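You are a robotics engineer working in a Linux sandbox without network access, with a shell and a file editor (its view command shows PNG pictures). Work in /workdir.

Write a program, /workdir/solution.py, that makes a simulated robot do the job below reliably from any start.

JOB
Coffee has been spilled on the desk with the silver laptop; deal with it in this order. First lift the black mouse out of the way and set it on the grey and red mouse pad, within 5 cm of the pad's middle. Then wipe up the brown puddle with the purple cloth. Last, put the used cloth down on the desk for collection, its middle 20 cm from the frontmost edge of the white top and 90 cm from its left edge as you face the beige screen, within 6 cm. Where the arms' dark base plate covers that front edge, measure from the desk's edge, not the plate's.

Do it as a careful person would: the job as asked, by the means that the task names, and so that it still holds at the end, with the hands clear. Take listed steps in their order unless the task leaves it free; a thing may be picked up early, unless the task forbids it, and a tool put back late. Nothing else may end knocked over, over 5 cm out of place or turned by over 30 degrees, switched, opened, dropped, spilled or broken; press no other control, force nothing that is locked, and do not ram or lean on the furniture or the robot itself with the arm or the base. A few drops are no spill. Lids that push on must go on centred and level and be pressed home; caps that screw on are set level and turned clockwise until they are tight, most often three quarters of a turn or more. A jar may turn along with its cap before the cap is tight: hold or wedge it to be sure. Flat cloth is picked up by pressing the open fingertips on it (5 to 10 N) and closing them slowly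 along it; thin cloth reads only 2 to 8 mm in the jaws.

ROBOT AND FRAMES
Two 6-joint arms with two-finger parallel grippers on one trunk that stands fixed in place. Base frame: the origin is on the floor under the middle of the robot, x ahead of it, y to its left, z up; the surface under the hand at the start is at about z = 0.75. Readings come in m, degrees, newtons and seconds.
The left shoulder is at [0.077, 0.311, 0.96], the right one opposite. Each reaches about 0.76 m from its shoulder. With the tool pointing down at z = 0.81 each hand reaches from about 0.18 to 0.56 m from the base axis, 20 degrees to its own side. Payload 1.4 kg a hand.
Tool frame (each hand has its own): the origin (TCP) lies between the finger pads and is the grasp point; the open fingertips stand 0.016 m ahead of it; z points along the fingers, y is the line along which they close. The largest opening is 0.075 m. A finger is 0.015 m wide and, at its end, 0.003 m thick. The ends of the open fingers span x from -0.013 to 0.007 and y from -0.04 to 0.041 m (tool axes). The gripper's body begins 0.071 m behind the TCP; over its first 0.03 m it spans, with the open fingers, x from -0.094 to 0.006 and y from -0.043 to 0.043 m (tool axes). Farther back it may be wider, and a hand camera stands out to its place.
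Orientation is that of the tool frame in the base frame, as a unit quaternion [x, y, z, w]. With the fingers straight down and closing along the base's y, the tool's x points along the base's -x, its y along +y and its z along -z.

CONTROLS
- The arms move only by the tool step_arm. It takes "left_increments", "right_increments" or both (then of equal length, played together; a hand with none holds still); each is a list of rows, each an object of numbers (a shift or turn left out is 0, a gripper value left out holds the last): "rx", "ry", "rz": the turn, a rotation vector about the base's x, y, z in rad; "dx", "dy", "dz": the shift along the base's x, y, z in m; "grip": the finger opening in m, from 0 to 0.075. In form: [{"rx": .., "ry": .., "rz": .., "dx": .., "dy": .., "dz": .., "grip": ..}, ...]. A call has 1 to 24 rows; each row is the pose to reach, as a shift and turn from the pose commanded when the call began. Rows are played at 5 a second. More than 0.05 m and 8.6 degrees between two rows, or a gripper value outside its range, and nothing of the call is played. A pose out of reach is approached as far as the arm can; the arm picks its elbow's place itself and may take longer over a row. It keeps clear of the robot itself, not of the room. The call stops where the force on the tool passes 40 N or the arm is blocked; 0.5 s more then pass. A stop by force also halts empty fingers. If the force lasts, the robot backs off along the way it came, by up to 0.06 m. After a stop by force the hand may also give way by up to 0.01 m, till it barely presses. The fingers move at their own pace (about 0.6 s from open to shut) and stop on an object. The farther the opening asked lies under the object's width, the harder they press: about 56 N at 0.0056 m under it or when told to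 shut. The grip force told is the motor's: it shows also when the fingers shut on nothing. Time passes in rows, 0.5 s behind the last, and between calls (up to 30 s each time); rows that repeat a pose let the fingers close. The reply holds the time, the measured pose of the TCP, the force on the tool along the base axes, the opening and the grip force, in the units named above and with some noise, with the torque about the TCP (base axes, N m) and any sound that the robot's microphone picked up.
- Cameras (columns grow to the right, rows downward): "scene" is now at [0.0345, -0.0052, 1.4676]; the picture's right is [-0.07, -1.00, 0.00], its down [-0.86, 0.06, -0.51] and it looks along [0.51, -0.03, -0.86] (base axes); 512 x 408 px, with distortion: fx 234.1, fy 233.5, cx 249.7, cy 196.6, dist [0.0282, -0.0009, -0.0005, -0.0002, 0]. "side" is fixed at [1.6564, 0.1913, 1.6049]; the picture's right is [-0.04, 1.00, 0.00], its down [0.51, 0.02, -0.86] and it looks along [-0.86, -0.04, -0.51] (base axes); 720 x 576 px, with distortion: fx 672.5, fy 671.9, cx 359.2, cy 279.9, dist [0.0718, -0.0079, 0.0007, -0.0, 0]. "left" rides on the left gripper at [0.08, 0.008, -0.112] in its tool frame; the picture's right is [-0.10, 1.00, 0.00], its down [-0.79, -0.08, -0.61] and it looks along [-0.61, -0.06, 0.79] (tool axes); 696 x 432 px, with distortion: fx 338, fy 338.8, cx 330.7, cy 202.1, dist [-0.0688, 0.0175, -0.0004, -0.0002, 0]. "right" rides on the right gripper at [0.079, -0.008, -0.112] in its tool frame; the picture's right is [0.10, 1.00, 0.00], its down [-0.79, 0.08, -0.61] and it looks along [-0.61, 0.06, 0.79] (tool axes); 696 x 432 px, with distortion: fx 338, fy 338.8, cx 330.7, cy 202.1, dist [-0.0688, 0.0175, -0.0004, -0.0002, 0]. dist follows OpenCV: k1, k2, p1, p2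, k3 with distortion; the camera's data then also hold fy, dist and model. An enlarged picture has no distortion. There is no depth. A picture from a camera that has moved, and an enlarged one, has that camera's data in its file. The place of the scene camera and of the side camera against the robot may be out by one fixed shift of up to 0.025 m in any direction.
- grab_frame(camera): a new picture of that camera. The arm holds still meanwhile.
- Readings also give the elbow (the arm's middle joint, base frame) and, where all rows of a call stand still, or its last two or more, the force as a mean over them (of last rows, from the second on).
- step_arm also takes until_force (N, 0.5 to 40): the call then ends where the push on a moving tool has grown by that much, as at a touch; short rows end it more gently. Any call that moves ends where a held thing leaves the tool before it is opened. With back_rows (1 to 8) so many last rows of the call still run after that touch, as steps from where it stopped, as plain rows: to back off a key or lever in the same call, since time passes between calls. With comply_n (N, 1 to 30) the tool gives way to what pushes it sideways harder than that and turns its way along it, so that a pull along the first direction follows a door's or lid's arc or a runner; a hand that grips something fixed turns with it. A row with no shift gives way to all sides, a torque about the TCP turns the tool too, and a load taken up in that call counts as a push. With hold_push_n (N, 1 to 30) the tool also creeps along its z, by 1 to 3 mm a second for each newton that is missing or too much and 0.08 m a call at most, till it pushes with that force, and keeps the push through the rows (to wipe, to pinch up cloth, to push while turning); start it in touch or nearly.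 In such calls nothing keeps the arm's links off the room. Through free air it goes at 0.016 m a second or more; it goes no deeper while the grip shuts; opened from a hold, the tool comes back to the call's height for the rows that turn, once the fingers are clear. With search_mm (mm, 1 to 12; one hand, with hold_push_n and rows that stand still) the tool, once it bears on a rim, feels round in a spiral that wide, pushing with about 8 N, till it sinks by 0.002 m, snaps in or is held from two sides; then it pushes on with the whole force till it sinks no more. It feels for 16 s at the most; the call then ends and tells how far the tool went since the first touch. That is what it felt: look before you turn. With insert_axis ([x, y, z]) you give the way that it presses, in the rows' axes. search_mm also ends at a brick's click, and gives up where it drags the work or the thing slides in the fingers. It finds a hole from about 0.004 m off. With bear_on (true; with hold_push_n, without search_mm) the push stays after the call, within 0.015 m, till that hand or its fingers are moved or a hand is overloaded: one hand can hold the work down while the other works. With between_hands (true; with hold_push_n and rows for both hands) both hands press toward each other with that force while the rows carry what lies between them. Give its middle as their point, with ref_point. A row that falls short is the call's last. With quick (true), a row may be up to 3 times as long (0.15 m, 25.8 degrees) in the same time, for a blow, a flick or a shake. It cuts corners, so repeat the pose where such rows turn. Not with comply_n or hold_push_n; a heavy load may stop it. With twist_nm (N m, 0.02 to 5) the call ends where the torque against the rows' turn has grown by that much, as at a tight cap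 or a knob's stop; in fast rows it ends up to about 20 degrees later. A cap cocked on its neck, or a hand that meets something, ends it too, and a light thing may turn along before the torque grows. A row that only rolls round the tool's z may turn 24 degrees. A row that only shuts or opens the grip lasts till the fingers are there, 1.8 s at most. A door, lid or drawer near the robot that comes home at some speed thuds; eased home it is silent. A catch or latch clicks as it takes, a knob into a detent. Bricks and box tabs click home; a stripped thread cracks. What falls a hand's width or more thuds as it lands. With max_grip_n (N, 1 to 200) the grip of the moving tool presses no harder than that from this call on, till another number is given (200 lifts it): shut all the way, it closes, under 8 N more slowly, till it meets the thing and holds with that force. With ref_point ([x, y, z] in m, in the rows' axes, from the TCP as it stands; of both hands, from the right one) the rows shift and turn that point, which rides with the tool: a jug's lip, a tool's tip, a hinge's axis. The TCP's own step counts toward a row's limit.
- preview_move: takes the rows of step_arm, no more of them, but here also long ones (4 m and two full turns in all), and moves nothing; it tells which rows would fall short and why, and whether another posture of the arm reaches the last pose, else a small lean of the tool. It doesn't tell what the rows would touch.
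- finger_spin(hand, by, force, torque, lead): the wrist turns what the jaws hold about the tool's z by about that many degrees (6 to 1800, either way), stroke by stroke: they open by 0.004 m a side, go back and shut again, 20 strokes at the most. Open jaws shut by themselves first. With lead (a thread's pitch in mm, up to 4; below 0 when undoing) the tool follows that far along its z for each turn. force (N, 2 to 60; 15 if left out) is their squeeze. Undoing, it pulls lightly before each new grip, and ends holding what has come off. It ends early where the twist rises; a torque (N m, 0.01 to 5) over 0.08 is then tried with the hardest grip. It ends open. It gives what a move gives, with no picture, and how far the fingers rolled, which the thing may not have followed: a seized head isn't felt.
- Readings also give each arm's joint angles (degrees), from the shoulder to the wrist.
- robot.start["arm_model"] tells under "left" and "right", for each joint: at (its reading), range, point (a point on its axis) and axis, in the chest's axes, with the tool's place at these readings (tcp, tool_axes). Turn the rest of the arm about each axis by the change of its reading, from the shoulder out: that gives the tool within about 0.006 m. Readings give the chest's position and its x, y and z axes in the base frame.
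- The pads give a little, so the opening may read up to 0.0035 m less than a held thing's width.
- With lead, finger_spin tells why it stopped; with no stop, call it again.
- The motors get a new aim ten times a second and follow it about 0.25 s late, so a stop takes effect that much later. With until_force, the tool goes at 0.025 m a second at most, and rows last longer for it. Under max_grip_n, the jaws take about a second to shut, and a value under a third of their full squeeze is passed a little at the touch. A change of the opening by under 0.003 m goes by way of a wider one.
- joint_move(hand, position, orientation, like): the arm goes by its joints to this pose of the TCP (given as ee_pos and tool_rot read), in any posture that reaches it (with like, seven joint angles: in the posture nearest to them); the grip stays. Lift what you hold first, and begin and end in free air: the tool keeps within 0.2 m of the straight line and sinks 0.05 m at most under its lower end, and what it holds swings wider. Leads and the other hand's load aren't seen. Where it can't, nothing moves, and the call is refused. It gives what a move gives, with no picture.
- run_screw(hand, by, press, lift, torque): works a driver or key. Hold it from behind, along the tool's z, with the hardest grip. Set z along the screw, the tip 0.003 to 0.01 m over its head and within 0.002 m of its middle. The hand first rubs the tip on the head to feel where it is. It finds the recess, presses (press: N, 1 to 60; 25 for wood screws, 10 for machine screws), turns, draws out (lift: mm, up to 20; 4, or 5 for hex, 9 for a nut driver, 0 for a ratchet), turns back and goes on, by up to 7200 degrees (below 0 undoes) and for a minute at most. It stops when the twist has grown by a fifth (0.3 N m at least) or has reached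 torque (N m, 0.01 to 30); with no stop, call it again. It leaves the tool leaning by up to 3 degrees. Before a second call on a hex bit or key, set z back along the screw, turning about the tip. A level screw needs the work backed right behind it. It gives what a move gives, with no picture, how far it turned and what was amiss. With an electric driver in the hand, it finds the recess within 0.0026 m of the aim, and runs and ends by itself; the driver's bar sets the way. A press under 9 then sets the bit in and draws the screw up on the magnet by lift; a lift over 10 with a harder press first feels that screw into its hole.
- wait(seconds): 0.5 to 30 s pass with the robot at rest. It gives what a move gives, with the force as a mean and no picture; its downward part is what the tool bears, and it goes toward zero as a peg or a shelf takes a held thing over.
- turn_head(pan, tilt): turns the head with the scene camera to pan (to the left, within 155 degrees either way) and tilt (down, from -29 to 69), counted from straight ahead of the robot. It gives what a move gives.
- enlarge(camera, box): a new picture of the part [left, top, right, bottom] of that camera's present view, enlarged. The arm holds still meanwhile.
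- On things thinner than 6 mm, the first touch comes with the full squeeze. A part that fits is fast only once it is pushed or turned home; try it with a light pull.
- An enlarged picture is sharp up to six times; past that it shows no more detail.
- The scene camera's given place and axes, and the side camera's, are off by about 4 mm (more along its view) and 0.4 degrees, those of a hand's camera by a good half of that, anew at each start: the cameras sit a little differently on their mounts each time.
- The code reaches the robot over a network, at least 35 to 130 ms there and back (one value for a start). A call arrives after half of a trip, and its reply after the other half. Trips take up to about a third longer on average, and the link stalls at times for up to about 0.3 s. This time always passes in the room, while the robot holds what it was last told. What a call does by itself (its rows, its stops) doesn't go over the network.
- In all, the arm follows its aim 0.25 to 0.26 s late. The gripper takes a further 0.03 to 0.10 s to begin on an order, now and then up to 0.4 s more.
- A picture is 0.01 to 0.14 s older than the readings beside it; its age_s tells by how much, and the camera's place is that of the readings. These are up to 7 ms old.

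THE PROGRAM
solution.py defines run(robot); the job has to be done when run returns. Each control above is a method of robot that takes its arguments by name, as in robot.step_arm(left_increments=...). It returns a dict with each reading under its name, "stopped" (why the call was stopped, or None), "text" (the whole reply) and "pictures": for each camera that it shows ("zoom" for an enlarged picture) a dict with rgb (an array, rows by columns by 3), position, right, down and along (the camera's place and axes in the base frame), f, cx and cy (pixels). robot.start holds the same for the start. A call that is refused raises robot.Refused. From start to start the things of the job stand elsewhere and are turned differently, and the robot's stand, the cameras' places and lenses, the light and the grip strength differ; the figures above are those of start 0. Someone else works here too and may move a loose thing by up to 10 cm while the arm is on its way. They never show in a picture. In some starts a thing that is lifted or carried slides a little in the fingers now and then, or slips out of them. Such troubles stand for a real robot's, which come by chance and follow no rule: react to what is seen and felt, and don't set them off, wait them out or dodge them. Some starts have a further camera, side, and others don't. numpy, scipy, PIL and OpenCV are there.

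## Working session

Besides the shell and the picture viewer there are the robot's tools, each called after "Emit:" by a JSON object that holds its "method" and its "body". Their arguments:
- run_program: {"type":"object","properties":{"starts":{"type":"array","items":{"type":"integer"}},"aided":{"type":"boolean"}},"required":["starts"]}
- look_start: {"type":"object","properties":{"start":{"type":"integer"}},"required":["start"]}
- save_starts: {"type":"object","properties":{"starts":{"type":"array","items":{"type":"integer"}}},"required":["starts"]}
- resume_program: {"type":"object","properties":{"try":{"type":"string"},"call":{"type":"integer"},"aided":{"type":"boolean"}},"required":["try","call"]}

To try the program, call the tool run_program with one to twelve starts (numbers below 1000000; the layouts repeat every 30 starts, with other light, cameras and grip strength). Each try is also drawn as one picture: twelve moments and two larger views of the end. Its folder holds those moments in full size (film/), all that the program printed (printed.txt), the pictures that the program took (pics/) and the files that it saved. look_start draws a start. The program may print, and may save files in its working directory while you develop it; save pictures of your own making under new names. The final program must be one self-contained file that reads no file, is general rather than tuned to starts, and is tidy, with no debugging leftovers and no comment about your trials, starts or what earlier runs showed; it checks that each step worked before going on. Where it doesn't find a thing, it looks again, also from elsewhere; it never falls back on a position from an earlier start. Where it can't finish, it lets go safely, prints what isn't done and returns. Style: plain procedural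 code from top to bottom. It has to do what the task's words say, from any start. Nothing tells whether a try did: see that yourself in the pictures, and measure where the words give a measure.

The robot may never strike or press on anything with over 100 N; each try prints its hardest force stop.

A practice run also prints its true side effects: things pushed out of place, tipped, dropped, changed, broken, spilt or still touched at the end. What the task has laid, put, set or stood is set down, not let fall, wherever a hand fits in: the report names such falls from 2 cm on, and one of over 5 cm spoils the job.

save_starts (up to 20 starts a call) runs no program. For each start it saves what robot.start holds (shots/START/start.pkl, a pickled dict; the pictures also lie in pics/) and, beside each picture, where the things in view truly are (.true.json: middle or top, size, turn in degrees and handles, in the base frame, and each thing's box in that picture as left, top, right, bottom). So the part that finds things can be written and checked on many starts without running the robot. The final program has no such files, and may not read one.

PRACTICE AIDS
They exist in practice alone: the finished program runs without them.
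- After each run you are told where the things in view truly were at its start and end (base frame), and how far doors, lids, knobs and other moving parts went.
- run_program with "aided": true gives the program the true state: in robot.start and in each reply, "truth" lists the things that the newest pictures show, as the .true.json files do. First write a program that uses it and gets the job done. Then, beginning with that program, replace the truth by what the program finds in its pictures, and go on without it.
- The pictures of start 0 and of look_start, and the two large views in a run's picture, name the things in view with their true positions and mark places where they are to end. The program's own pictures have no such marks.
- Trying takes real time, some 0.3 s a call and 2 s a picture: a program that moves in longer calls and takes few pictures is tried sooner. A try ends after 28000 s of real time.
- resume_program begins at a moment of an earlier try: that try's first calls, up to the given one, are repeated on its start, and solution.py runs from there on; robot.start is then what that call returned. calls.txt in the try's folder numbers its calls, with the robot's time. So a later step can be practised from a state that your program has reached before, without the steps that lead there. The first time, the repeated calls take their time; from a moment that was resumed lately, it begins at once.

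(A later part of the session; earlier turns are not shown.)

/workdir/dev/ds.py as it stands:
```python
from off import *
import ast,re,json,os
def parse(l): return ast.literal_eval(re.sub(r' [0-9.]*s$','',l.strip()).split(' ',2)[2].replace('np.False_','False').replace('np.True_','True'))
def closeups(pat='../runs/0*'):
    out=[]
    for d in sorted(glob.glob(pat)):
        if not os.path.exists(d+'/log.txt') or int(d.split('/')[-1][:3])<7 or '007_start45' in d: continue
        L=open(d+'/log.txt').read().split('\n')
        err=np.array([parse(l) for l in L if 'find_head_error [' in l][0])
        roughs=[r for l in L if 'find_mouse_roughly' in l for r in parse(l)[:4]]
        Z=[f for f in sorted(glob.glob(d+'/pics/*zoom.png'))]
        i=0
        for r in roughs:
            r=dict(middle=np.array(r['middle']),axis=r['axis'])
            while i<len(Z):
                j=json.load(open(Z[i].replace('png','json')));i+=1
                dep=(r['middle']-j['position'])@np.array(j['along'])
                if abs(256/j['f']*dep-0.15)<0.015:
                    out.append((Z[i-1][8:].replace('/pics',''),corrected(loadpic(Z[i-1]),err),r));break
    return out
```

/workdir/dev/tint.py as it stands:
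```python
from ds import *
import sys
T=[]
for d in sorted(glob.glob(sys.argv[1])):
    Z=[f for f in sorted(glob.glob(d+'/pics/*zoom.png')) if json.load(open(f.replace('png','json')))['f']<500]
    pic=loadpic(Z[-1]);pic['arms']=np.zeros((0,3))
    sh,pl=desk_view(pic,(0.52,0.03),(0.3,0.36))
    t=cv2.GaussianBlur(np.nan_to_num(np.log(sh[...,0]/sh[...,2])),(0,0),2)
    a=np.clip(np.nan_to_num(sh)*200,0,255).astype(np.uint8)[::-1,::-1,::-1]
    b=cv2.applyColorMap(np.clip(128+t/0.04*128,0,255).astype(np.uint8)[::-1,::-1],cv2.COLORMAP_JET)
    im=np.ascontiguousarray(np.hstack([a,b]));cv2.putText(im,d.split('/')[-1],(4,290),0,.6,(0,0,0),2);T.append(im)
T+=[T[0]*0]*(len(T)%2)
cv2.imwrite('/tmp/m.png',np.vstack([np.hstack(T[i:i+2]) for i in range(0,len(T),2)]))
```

Emit:
{"method": "run_program", "body": {"starts": [900,901,902,903,904,905,906,907,908,909]}}

```text
start 900: the program ran to its end; ended at 221 s after 152 calls; force stops 0; side effects: none; picture: runs/033_start900/film.png
truly, at the start (base frame, m): mouse middle [0.6, 0.266, 0.768], turned 156.0 degrees; mouse pad middle [0.643, -0.054, 0.751], its own corners [[0.538, 0.073, 0.752], [0.538, -0.18, 0.752], [0.749, -0.18, 0.752], [0.749, 0.072, 0.752]], 100% lying open; purple cloth middle [0.672, -0.333, 0.757], its own corners [[0.772, -0.418, 0.752], [0.774, -0.413, 0.755], [0.773, -0.409, 0.759], [0.76, -0.418, 0.763]], 26% lying open; desk front strip top [0.296, 0.295, 0.75], turned -90.0 degrees; USB stick middle [0.5, 0.694, 0.754], turned 0.0 degrees; right mouse button middle [0.574, 0.243, 0.773], turned to -0.0 degrees (shut 0.0, open 2.0)
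truly, at the end (base frame, m): mouse middle [0.627, -0.035, 0.773], turned 59.0 degrees; mouse pad middle [0.644, -0.054, 0.751], its own corners [[0.541, 0.072, 0.752], [0.539, -0.18, 0.752], [0.749, -0.18, 0.752], [0.748, 0.072, 0.752]], 100% lying open; purple cloth middle [0.369, -0.055, 0.774], its own corners [[0.409, -0.049, 0.752], [0.442, -0.048, 0.752], [0.483, -0.051, 0.752], [0.48, -0.063, 0.755]], 19% lying open; desk front strip top [0.296, 0.295, 0.75], turned -90.0 degrees
truly, parts that move: right mouse button turns from 0 (shut) to 2 (open) degrees: -0 at the start, -0 to -0 on the way, -0 at the end; scroll wheel turns from 0 (shut) to 360 (open) degrees: 0 at the start, 0 to 1 on the way, 1 at the end; left mouse button turns from 0 (shut) to 2 (open) degrees: -0 at the start, -0 to -0 on the way, -0 at the end; laptop lid turns from 0 (shut) to 130 (open) degrees: -0 at the start, -0 to -0 on the way, -0 at the end
Done: mouse on the pad, coffee wiped up, cloth put down.

start 901: the program ran to its end; ended at 217 s after 147 calls; force stops 0; side effects: none; picture: runs/033_start901/film.png
truly, at the start (base frame, m): mouse middle [0.554, 0.248, 0.768], turned -169.0 degrees; mouse pad middle [0.643, -0.104, 0.751], its own corners [[0.538, 0.023, 0.752], [0.538, -0.23, 0.752], [0.749, -0.23, 0.752], [0.749, 0.022, 0.752]], 100% lying open; purple cloth middle [0.672, -0.383, 0.757], its own corners [[0.772, -0.468, 0.752], [0.774, -0.463, 0.755], [0.773, -0.459, 0.759], [0.76, -0.468, 0.763]], 26% lying open; desk front strip top [0.296, 0.245, 0.75], turned -90.0 degrees; USB stick middle [0.5, 0.644, 0.754], turned 0.0 degrees; right mouse button middle [0.545, 0.214, 0.773], turned to -0.0 degrees (shut 0.0,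 open 2.0); scroll wheel middle [0.56, 0.217, 0.774], turned to 0.0 degrees (shut 0.0, open 360.0); left mouse button middle [0.573, 0.219, 0.774], turned to -0.0 degrees (shut 0.0, open 2.0)
truly, at the end (base frame, m): mouse middle [0.624, -0.091, 0.77], turned -125.0 degrees; mouse pad middle [0.643, -0.104, 0.751], its own corners [[0.538, 0.023, 0.752], [0.538, -0.23, 0.752], [0.749, -0.23, 0.752], [0.749, 0.022, 0.752]], 100% lying open; purple cloth middle [0.361, -0.101, 0.767], its own corners [[0.454, -0.128, 0.752], [0.462, -0.104, 0.753], [0.479, -0.08, 0.752], [0.48, -0.092, 0.756]], 22% lying open; desk front strip top [0.296, 0.245, 0.75], turned -90.0 degrees; USB stick middle [0.5, 0.644, 0.754], turned 0.0 degrees
truly, parts that move: right mouse button turns from 0 (shut) to 2 (open) degrees: -0 at the start, -0 to -0 on the way, -0 at the end; scroll wheel turns from 0 (shut) to 360 (open) degrees: 0 at the start, 0 to 4.5 on the way, 4.5 at the end; left mouse button turns from 0 (shut) to 2 (open) degrees: -0 at the start, -0 to -0 on the way, -0 at the end; surface cleaner bottle trigger turns from 0 (shut) to 20 (open) degrees: -0 at the start, -0 to -0 on the way, -0 at the end; laptop lid turns from 0 (shut) to 130 (open) degrees: -0 at the start, -0 to -0 on the way, -0 at the end
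Done: mouse on the pad, coffee wiped up, cloth put down.

start 902: the program ran to its end; ended at 202 s after 126 calls; force stops 0; side effects: none; picture: runs/033_start902/film.png
truly, at the start (base frame, m): mouse middle [0.656, 0.222, 0.768], turned 29.0 degrees; mouse pad middle [0.593, -0.053, 0.751], its own corners [[0.488, 0.073, 0.752], [0.488, -0.18, 0.752], [0.699, -0.18, 0.752], [0.699, 0.073, 0.752]], 100% lying open; purple cloth middle [0.622, -0.333, 0.757], its own corners [[0.722, -0.418, 0.752], [0.724, -0.412, 0.755], [0.723, -0.409, 0.759], [0.71, -0.418, 0.763]], 26% lying open; desk front strip top [0.246, 0.295, 0.75], turned -90.0 degrees; USB stick middle [0.45, 0.695, 0.754], turned 0.0 degrees
truly, at the end (base frame, m): mouse middle [0.589, -0.068, 0.77], turned 63.0 degrees; mouse pad middle [0.594, -0.053, 0.751], its own corners [[0.488, 0.073, 0.752], [0.488, -0.18, 0.752], [0.699, -0.18, 0.752], [0.699, 0.073, 0.752]], 100% lying open; purple cloth middle [0.317, -0.05, 0.772], its own corners [[0.356, -0.05, 0.752], [0.427, -0.037, 0.752], [0.43, -0.021, 0.752], [0.429, -0.03, 0.759]], 20% lying open; desk front strip top [0.246, 0.295, 0.75], turned -90.0 degrees; USB stick middle [0.45, 0.695, 0.754], turned 0.0 degrees
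truly, parts that move: left mouse button turns from 0 (shut) to 2 (open) degrees: -0 at the start, -0 to -0 on the way, -0 at the end; scroll wheel turns from 0 (shut) to 360 (open) degrees: 0 at the start, 0 to 0 on the way, 0 at the end; right mouse button turns from 0 (shut) to 2 (open) degrees: -0 at the start, -0 to -0 on the way, -0 at the end; laptop lid turns from 0 (shut) to 130 (open) degrees: -0 at the start, -0 to -0 on the way, -0 at the end; surface cleaner bottle trigger turns from 0 (shut) to 20 (open) degrees: -0 at the start, -0 to -0 on the way, -0 at the end
Done: mouse on the pad, coffee wiped up, cloth put down.

start 903: the program ran to its end; ended at 161 s after 113 calls; force stops 0; side effects: none; picture: runs/033_start903/film.png
truly, at the start (base frame, m): mouse middle [0.651, 0.13, 0.768], turned -100.0 degrees; mouse pad middle [0.593, -0.054, 0.751], its own corners [[0.488, 0.073, 0.752], [0.488, -0.18, 0.752], [0.699, -0.18, 0.752], [0.699, 0.072, 0.752]], 100% lying open; purple cloth middle [0.622, -0.333, 0.757], its own corners [[0.722, -0.418, 0.752], [0.724, -0.413, 0.755], [0.723, -0.409, 0.759], [0.71, -0.418, 0.763]], 26% lying open; desk front strip top [0.246, 0.295, 0.75], turned -90.0 degrees; USB stick middle [0.45, 0.694, 0.754], turned 0.0 degrees
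truly, at the end (base frame, m): mouse middle [0.59, -0.042, 0.77], turned -124.0 degrees; mouse pad middle [0.593, -0.054, 0.751], its own corners [[0.488, 0.073, 0.752], [0.488, -0.18, 0.752], [0.699, -0.18, 0.752], [0.699, 0.072, 0.752]], 100% lying open; purple cloth middle [0.322, -0.045, 0.772], its own corners [[0.359, -0.041, 0.753], [0.431, -0.039, 0.752], [0.434, -0.019, 0.752], [0.434, -0.028, 0.758]], 20% lying open; desk front strip top [0.246, 0.295, 0.75], turned -90.0 degrees; USB stick middle [0.45, 0.694, 0.754], turned 0.0 degrees
truly, parts that move: right mouse button turns from 0 (shut) to 2 (open) degrees: -0 at the start, -0 to -0 on the way, -0 at the end; scroll wheel turns from 0 (shut) to 360 (open) degrees: 0 at the start, 0 to 0 on the way, 0 at the end; left mouse button turns from 0 (shut) to 2 (open) degrees: -0 at the start, -0 to -0 on the way, -0 at the end; laptop lid turns from 0 (shut) to 130 (open) degrees: -0 at the start, -0 to -0 on the way, -0 at the end
Done: mouse on the pad, coffee wiped up, cloth put down.

start 904: the program ran to its end; ended at 222 s after 146 calls; force stops 0; side effects: none; picture: runs/033_start904/film.png
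truly, at the start (base frame, m): mouse middle [0.693, 0.055, 0.768], turned 30.0 degrees; mouse pad middle [0.594, -0.104, 0.751], its own corners [[0.609, 0.06, 0.752], [0.43, -0.119, 0.752], [0.579, -0.267, 0.752], [0.757, -0.089, 0.752]], 100% lying open; purple cloth middle [0.416, -0.322, 0.757], its own corners [[0.427, -0.452, 0.752], [0.432, -0.45, 0.755], [0.434, -0.447, 0.759], [0.419, -0.444, 0.763]], 26% lying open; desk front strip top [0.595, 0.388, 0.75], turned -135.0 degrees
truly, at the end (base frame, m): mouse middle [0.596, -0.101, 0.77], turned 53.0 degrees; mouse pad middle [0.594, -0.104, 0.751], its own corners [[0.609, 0.06, 0.752], [0.43, -0.119, 0.752], [0.579, -0.267, 0.752], [0.757, -0.089, 0.752]], 100% lying open; purple cloth middle [0.423, 0.094, 0.775], its own corners [[0.419, 0.095, 0.766], [0.439, 0.077, 0.76], [0.455, 0.064, 0.765], [0.452, 0.056, 0.769]], 14% lying open; desk front strip top [0.595, 0.388, 0.75], turned -135.0 degrees
truly, parts that move: left mouse button turns from 0 (shut) to 2 (open) degrees: -0 at the start, -0 to -0 on the way, -0 at the end; scroll wheel turns from 0 (shut) to 360 (open) degrees: -0 at the start, -0 to -0 on the way, -0 at the end; right mouse button turns from 0 (shut) to 2 (open) degrees: -0 at the start, -0 to -0 on the way, -0 at the end; laptop lid turns from 0 (shut) to 130 (open) degrees: -0 at the start, -0 to -0 on the way, -0 at the end
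Done: mouse on the pad, coffee wiped up, cloth put down.

start 905: the program ran to its end; ended at 189 s after 130 calls; force stops 0; side effects: none; picture: runs/033_start905/film.png
truly, at the start (base frame, m): mouse middle [0.69, 0.159, 0.768], turned -42.0 degrees; mouse pad middle [0.593, -0.104, 0.751], its own corners [[0.488, 0.023, 0.752], [0.488, -0.23, 0.752], [0.699, -0.23, 0.752], [0.699, 0.022, 0.752]], 100% lying open; purple cloth middle [0.622, -0.383, 0.757], its own corners [[0.722, -0.468, 0.752], [0.724, -0.463, 0.755], [0.723, -0.459, 0.759], [0.71, -0.468, 0.763]], 26% lying open; desk front strip top [0.246, 0.245, 0.75], turned -90.0 degrees; USB stick middle [0.45, 0.644, 0.754], turned 0.0 degrees; surface cleaner bottle trigger middle [0.641, 0.671, 0.93], turned to -0.0 degrees (shut 0.0, open 20.0)
truly, at the end (base frame, m): mouse middle [0.591, -0.099, 0.77], turned -127.0 degrees; mouse pad middle [0.593, -0.104, 0.751], its own corners [[0.488, 0.023, 0.752], [0.488, -0.23, 0.752], [0.699, -0.23, 0.752], [0.699, 0.022, 0.752]], 100% lying open; purple cloth middle [0.328, -0.105, 0.771], its own corners [[0.382, -0.058, 0.752], [0.44, -0.105, 0.752], [0.445, -0.095, 0.752], [0.444, -0.1, 0.757]], 21% lying open; desk front strip top [0.246, 0.245, 0.75], turned -90.0 degrees; USB stick middle [0.45, 0.644, 0.754], turned 0.0 degrees
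truly, parts that move: surface cleaner bottle trigger turns from 0 (shut) to 20 (open) degrees: -0 at the start, -0 to -0 on the way, -0 at the end; left mouse button turns from 0 (shut) to 2 (open) degrees: -0 at the start, -0 to -0 on the way, -0 at the end; scroll wheel turns from 0 (shut) to 360 (open) degrees: 0 at the start, 0 to 0 on the way, -0 at the end; right mouse button turns from 0 (shut) to 2 (open) degrees: -0 at the start, -0 to -0 on the way, -0 at the end; laptop lid turns from 0 (shut) to 130 (open) degrees: -0 at the start, -0 to -0 on the way, -0 at the end
Done: mouse on the pad, coffee wiped up, cloth put down.

start 906: the program ran to its end; ended at 181 s after 118 calls; force stops 0; side effects: none; picture: runs/033_start906/film.png
truly, at the start (base frame, m): mouse middle [0.62, 0.422, 0.768], turned -11.0 degrees; mouse pad middle [0.643, -0.003, 0.751], its own corners [[0.538, 0.123, 0.752], [0.538, -0.13, 0.752], [0.749, -0.13, 0.752], [0.749, 0.123, 0.752]], 100% lying open; purple cloth middle [0.672, -0.283, 0.757], its own corners [[0.772, -0.368, 0.752], [0.774, -0.362, 0.755], [0.773, -0.359, 0.759], [0.76, -0.368, 0.763]], 26% lying open; desk front strip top [0.296, 0.345, 0.75], turned -90.0 degrees; USB stick middle [0.5, 0.745, 0.754], turned 0.0 degrees; left mouse button middle [0.613, 0.455, 0.774], turned to -0.0 degrees (shut 0.0, open 2.0); scroll wheel middle [0.626, 0.452, 0.774], turned to 0.0 degrees (shut 0.0, open 360.0); right mouse button middle [0.641, 0.45, 0.773], turned to -0.0 degrees (shut 0.0, open 2.0); surface cleaner bottle trigger middle [0.69, 0.771, 0.93], turned to -0.0 degrees (shut 0.0, open 20.0)
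truly, at the end (base frame, m): mouse middle [0.649, -0.005, 0.77], turned -111.0 degrees; mouse pad middle [0.643, -0.003, 0.751], its own corners [[0.538, 0.123, 0.752], [0.538, -0.13, 0.752], [0.749, -0.13, 0.752], [0.749, 0.123, 0.752]], 100% lying open; purple cloth middle [0.374, -0.021, 0.772], its own corners [[0.431, -0.001, 0.759], [0.455, -0.058, 0.752], [0.483, -0.023, 0.752], [0.484, -0.026, 0.755]], 20% lying open; desk front strip top [0.296, 0.345, 0.75], turned -90.0 degrees
truly, parts that move: left mouse button turns from 0 (shut) to 2 (open) degrees: -0 at the start, -0 to -0 on the way, -0 at the end; scroll wheel turns from 0 (shut) to 360 (open) degrees: 0 at the start, 0 to 0 on the way, 0 at the end; right mouse button turns from 0 (shut) to 2 (open) degrees: -0 at the start, -0 to -0 on the way, -0 at the end; surface cleaner bottle trigger turns from 0 (shut) to 20 (open) degrees: -0 at the start, -0 to -0 on the way, -0 at the end; laptop lid turns from 0 (shut) to 130 (open) degrees: -0 at the start, -0 to -0 on the way, -0 at the end
Done: mouse on the pad, coffee wiped up, cloth put down.

start 907: the program ran to its end; ended at 163 s after 108 calls; force stops 0; side effects: none; picture: runs/033_start907/film.png
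truly, at the start (base frame, m): mouse middle [0.677, 0.354, 0.768], turned 140.0 degrees; mouse pad middle [0.643, -0.053, 0.751], its own corners [[0.538, 0.073, 0.752], [0.538, -0.18, 0.752], [0.749, -0.18, 0.752], [0.749, 0.073, 0.752]], 100% lying open; purple cloth middle [0.672, -0.333, 0.757], its own corners [[0.772, -0.418, 0.752], [0.774, -0.412, 0.755], [0.773, -0.409, 0.759], [0.76, -0.418, 0.763]], 26% lying open; desk front strip top [0.296, 0.295, 0.75], turned -90.0 degrees; USB stick middle [0.5, 0.695, 0.754], turned 0.0 degrees; surface cleaner bottle trigger middle [0.69, 0.721, 0.93], turned to -0.0 degrees (shut 0.0, open 20.0); right mouse button middle [0.645, 0.339, 0.773], turned to -0.0 degrees (shut 0.0, open 2.0); scroll wheel middle [0.657, 0.33, 0.774], turned to 0.0 degrees (shut 0.0, open 360.0); surface cleaner bottle middle [0.68, 0.75, 0.862], turned 110.0 degrees; left mouse button middle [0.667, 0.321, 0.774], turned to -0.0 degrees (shut 0.0, open 2.0)
truly, at the end (base frame, m): mouse middle [0.635, -0.053, 0.772], turned 57.0 degrees; mouse pad middle [0.644, -0.054, 0.751], its own corners [[0.538, 0.073, 0.752], [0.538, -0.18, 0.752], [0.749, -0.18, 0.752], [0.749, 0.073, 0.752]], 100% lying open; purple cloth middle [0.37, -0.049, 0.773], its own corners [[0.417, -0.026, 0.755], [0.47, -0.074, 0.752], [0.488, -0.06, 0.752], [0.488, -0.061, 0.755]], 18% lying open; desk front strip top [0.296, 0.295, 0.75], turned -90.0 degrees
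truly, parts that move: surface cleaner bottle trigger turns from 0 (shut) to 20 (open) degrees: -0 at the start, -0 to -0 on the way, -0 at the end; right mouse button turns from 0 (shut) to 2 (open) degrees: -0 at the start, -0 to -0 on the way, -0 at the end; scroll wheel turns from 0 (shut) to 360 (open) degrees: 0 at the start, 0 to 0 on the way, 0 at the end; left mouse button turns from 0 (shut) to 2 (open) degrees: -0 at the start, -0 to -0 on the way, -0 at the end; laptop lid turns from 0 (shut) to 130 (open) degrees: -0 at the start, -0 to -0 on the way, -0 at the end
Done: mouse on the pad, coffee wiped up, cloth put down.

start 908: the program ran to its end; ended at 151 s after 106 calls; force stops 0; side effects: none; picture: runs/033_start908/film.png
truly, at the start (base frame, m): mouse middle [0.707, 0.368, 0.768], turned 113.0 degrees; mouse pad middle [0.593, -0.004, 0.751], its own corners [[0.488, 0.123, 0.752], [0.488, -0.13, 0.752], [0.699, -0.13, 0.752], [0.699, 0.122, 0.752]], 100% lying open; purple cloth middle [0.622, -0.283, 0.757], its own corners [[0.722, -0.368, 0.752], [0.724, -0.363, 0.755], [0.723, -0.359, 0.759], [0.71, -0.368, 0.763]], 26% lying open; desk front strip top [0.246, 0.345, 0.75], turned -90.0 degrees; USB stick middle [0.45, 0.744, 0.754], turned 0.0 degrees; surface cleaner bottle trigger middle [0.641, 0.771, 0.93], turned to -0.0 degrees (shut 0.0, open 20.0); surface cleaner bottle middle [0.63, 0.8, 0.862], turned 110.0 degrees; right mouse button middle [0.672, 0.369, 0.773], turned to -0.0 degrees (shut 0.0, open 2.0); scroll wheel middle [0.679, 0.356, 0.774], turned to 0.0 degrees (shut 0.0, open 360.0)
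truly, at the end (base frame, m): mouse middle [0.589, 0.006, 0.773], turned 57.0 degrees; mouse pad middle [0.593, -0.004, 0.751], its own corners [[0.488, 0.123, 0.752], [0.488, -0.13, 0.752], [0.699, -0.13, 0.752], [0.699, 0.122, 0.752]], 100% lying open; purple cloth middle [0.323, 0.005, 0.773], its own corners [[0.381, 0.043, 0.753], [0.425, 0.051, 0.752], [0.427, 0.052, 0.756], [0.428, 0.04, 0.76]], 18% lying open; desk front strip top [0.246, 0.345, 0.75], turned -90.0 degrees
truly, parts that move: surface cleaner bottle trigger turns from 0 (shut) to 20 (open) degrees: -0 at the start, -0 to -0 on the way, -0 at the end; right mouse button turns from 0 (shut) to 2 (open) degrees: -0 at the start, -0 to -0 on the way, -0 at the end; scroll wheel turns from 0 (shut) to 360 (open) degrees: 0 at the start, 0 to 0 on the way, 0 at the end; left mouse button turns from 0 (shut) to 2 (open) degrees: -0 at the start, -0 to -0 on the way, -0 at the end; laptop lid turns from 0 (shut) to 130 (open) degrees: -0 at the start, -0 to -0 on the way, -0 at the end
Done: mouse on the pad, coffee wiped up, cloth put down.

start 909: the program ran to its end; ended at 162 s after 107 calls; force stops 0; side effects: none; picture: runs/033_start909/film.png
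truly, at the start (base frame, m): mouse middle [0.694, 0.22, 0.768], turned -106.0 degrees; mouse pad middle [0.593, -0.004, 0.751], its own corners [[0.488, 0.123, 0.752], [0.488, -0.13, 0.752], [0.699, -0.13, 0.752], [0.699, 0.122, 0.752]], 100% lying open; purple cloth middle [0.622, -0.283, 0.757], its own corners [[0.722, -0.368, 0.752], [0.724, -0.363, 0.755], [0.723, -0.359, 0.759], [0.71, -0.368, 0.763]], 26% lying open; desk front strip top [0.246, 0.345, 0.75], turned -90.0 degrees; USB stick middle [0.45, 0.744, 0.754], turned 0.0 degrees; surface cleaner bottle trigger middle [0.641, 0.771, 0.93], turned to -0.0 degrees (shut 0.0, open 20.0); surface cleaner bottle middle [0.63, 0.8, 0.862], turned 110.0 degrees
truly, at the end (base frame, m): mouse middle [0.602, -0.017, 0.77], turned -118.0 degrees; mouse pad middle [0.594, -0.004, 0.751], its own corners [[0.489, 0.122, 0.752], [0.488, -0.13, 0.752], [0.699, -0.13, 0.752], [0.699, 0.122, 0.752]], 100% lying open; purple cloth middle [0.327, -0.007, 0.772], its own corners [[0.403, 0.035, 0.752], [0.41, 0.008, 0.752], [0.428, -0.03, 0.752], [0.424, -0.033, 0.754]], 18% lying open; desk front strip top [0.246, 0.345, 0.75], turned -90.0 degrees
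truly, parts that move: surface cleaner bottle trigger turns from 0 (shut) to 20 (open) degrees: -0 at the start, -0 to -0 on the way, -0 at the end; right mouse button turns from 0 (shut) to 2 (open) degrees: -0 at the start, -0 to -0 on the way, -0 at the end; scroll wheel turns from 0 (shut) to 360 (open) degrees: 0 at the start, 0 to 0 on the way, 0 at the end; left mouse button turns from 0 (shut) to 2 (open) degrees: -0 at the start, -0 to -0 on the way, -0 at the end; laptop lid turns from 0 (shut) to 130 (open) degrees: -0 at the start, -0 to -0 on the way, -0 at the end
Done: mouse on the pad, coffee wiped up, cloth put down.
```

```bash
cd /workdir/dev; python3 tint.py '../runs/033_*'; for s in 900 901; do echo $s; awk '{printf "%s%s%.1f ", $1, substr($4,1,1), $2-t; t=$2}' ../runs/033_start$s/calls.txt | cut -c1-760; echo; done
```

```text
900
1s1.6 2s2.2 3t1.2 4g0.1 5g0.1 6e0.3 7s4.0 8t1.7 9g0.1 10g0.1 11s3.8 12t1.7 13g0.1 14e0.1 15e0.6 16s4.7 17g0.1 18s1.9 19s0.8 20g0.1 21s1.3 22s1.2 23s1.0 24s0.8 25s0.8 26s1.6 27s1.4 28s1.2 29s1.6 30s2.4 31s1.2 32s1.4 33s3.2 34e0.1 35e0.5 36s4.4 37g0.1 38s2.0 39s0.7 40g0.1 41s1.4 42s1.2 43s0.8 44s0.8 45s0.8 46s0.8 47s1.0 48s1.1 49s0.8 50s0.8 51s0.8 52s1.6 53s1.4 54s1.4 55s1.6 56s1.6 57s1.6 58s1.6 59s1.6 60s1.6 61s1.6 62s1.4 63s0.8 64s1.2 65s1.8 66s4.1 67e0.1 68e0.5 69e1.1 70e1.0 71e0.2 72e0.3 73s3.5 74s1.4 75e0.1 76s0.9 77s1.4 78s8.4 79s1.4 80s1.8 81s4.2 82s2.5 83s1.8 84s0.8 85s0.7 86s0.9 87s0.7 88s0.8 89s1.4 90s5.4 91s1.4 92s1.6 93s2.4 94e0.1 95s2.6 96s1.8 97s0.9 98s0.8 99s1.4 100s5.3 101s1.4 102s1.6 103s2.6 104e0.1 105s2.6 106s1.8 107s0.9 108s0.8 109s

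901
1s1.6 2s2.2 3t1.2 4g0.0 5g0.2 6e0.3 7s4.1 8t1.7 9g0.1 10g0.1 11s3.9 12t1.7 13g0.1 14e0.1 15e0.6 16s6.2 17s1.3 18g0.0 19s2.0 20g0.1 21s1.3 22s1.0 23s0.8 24s0.8 25s1.2 26s1.0 27s1.0 28s0.9 29s0.8 30s1.6 31s1.4 32s1.1 33s1.2 34s1.6 35s5.5 36e0.1 37e0.6 38s6.4 39s1.2 40g0.1 41s1.9 42g0.1 43s1.4 44s1.0 45s1.2 46s1.0 47s1.0 48s0.8 49s0.8 50s1.8 51s1.4 52s1.2 53s2.1 54s1.2 55s1.7 56s5.0 57e0.1 58e0.5 59s6.4 60s1.4 61g0.1 62s1.9 63g0.1 64s1.5 65s0.8 66s1.3 67s0.8 68s0.8 69s0.8 70s1.0 71s1.0 72s0.8 73s0.8 74s0.8 75s1.6 76s1.4 77s1.2 78s1.6 79s1.6 80s1.6 81s1.6 82s1.4 83s1.4 84s1.3 85s1.2 86s0.9 87s1.2 88s1.8 89s4.4 90e0.1 91e0.5 92e1.0 93e0.2 94e0.3 95s3.5 96s1.4 97e0.1 98s1.0 99s0.8 100s0.8 101s1.4 102s3.3 103s1.4 104s1.8 105s4.3 106s2.4 107s1.8 108s0.8 109s
```

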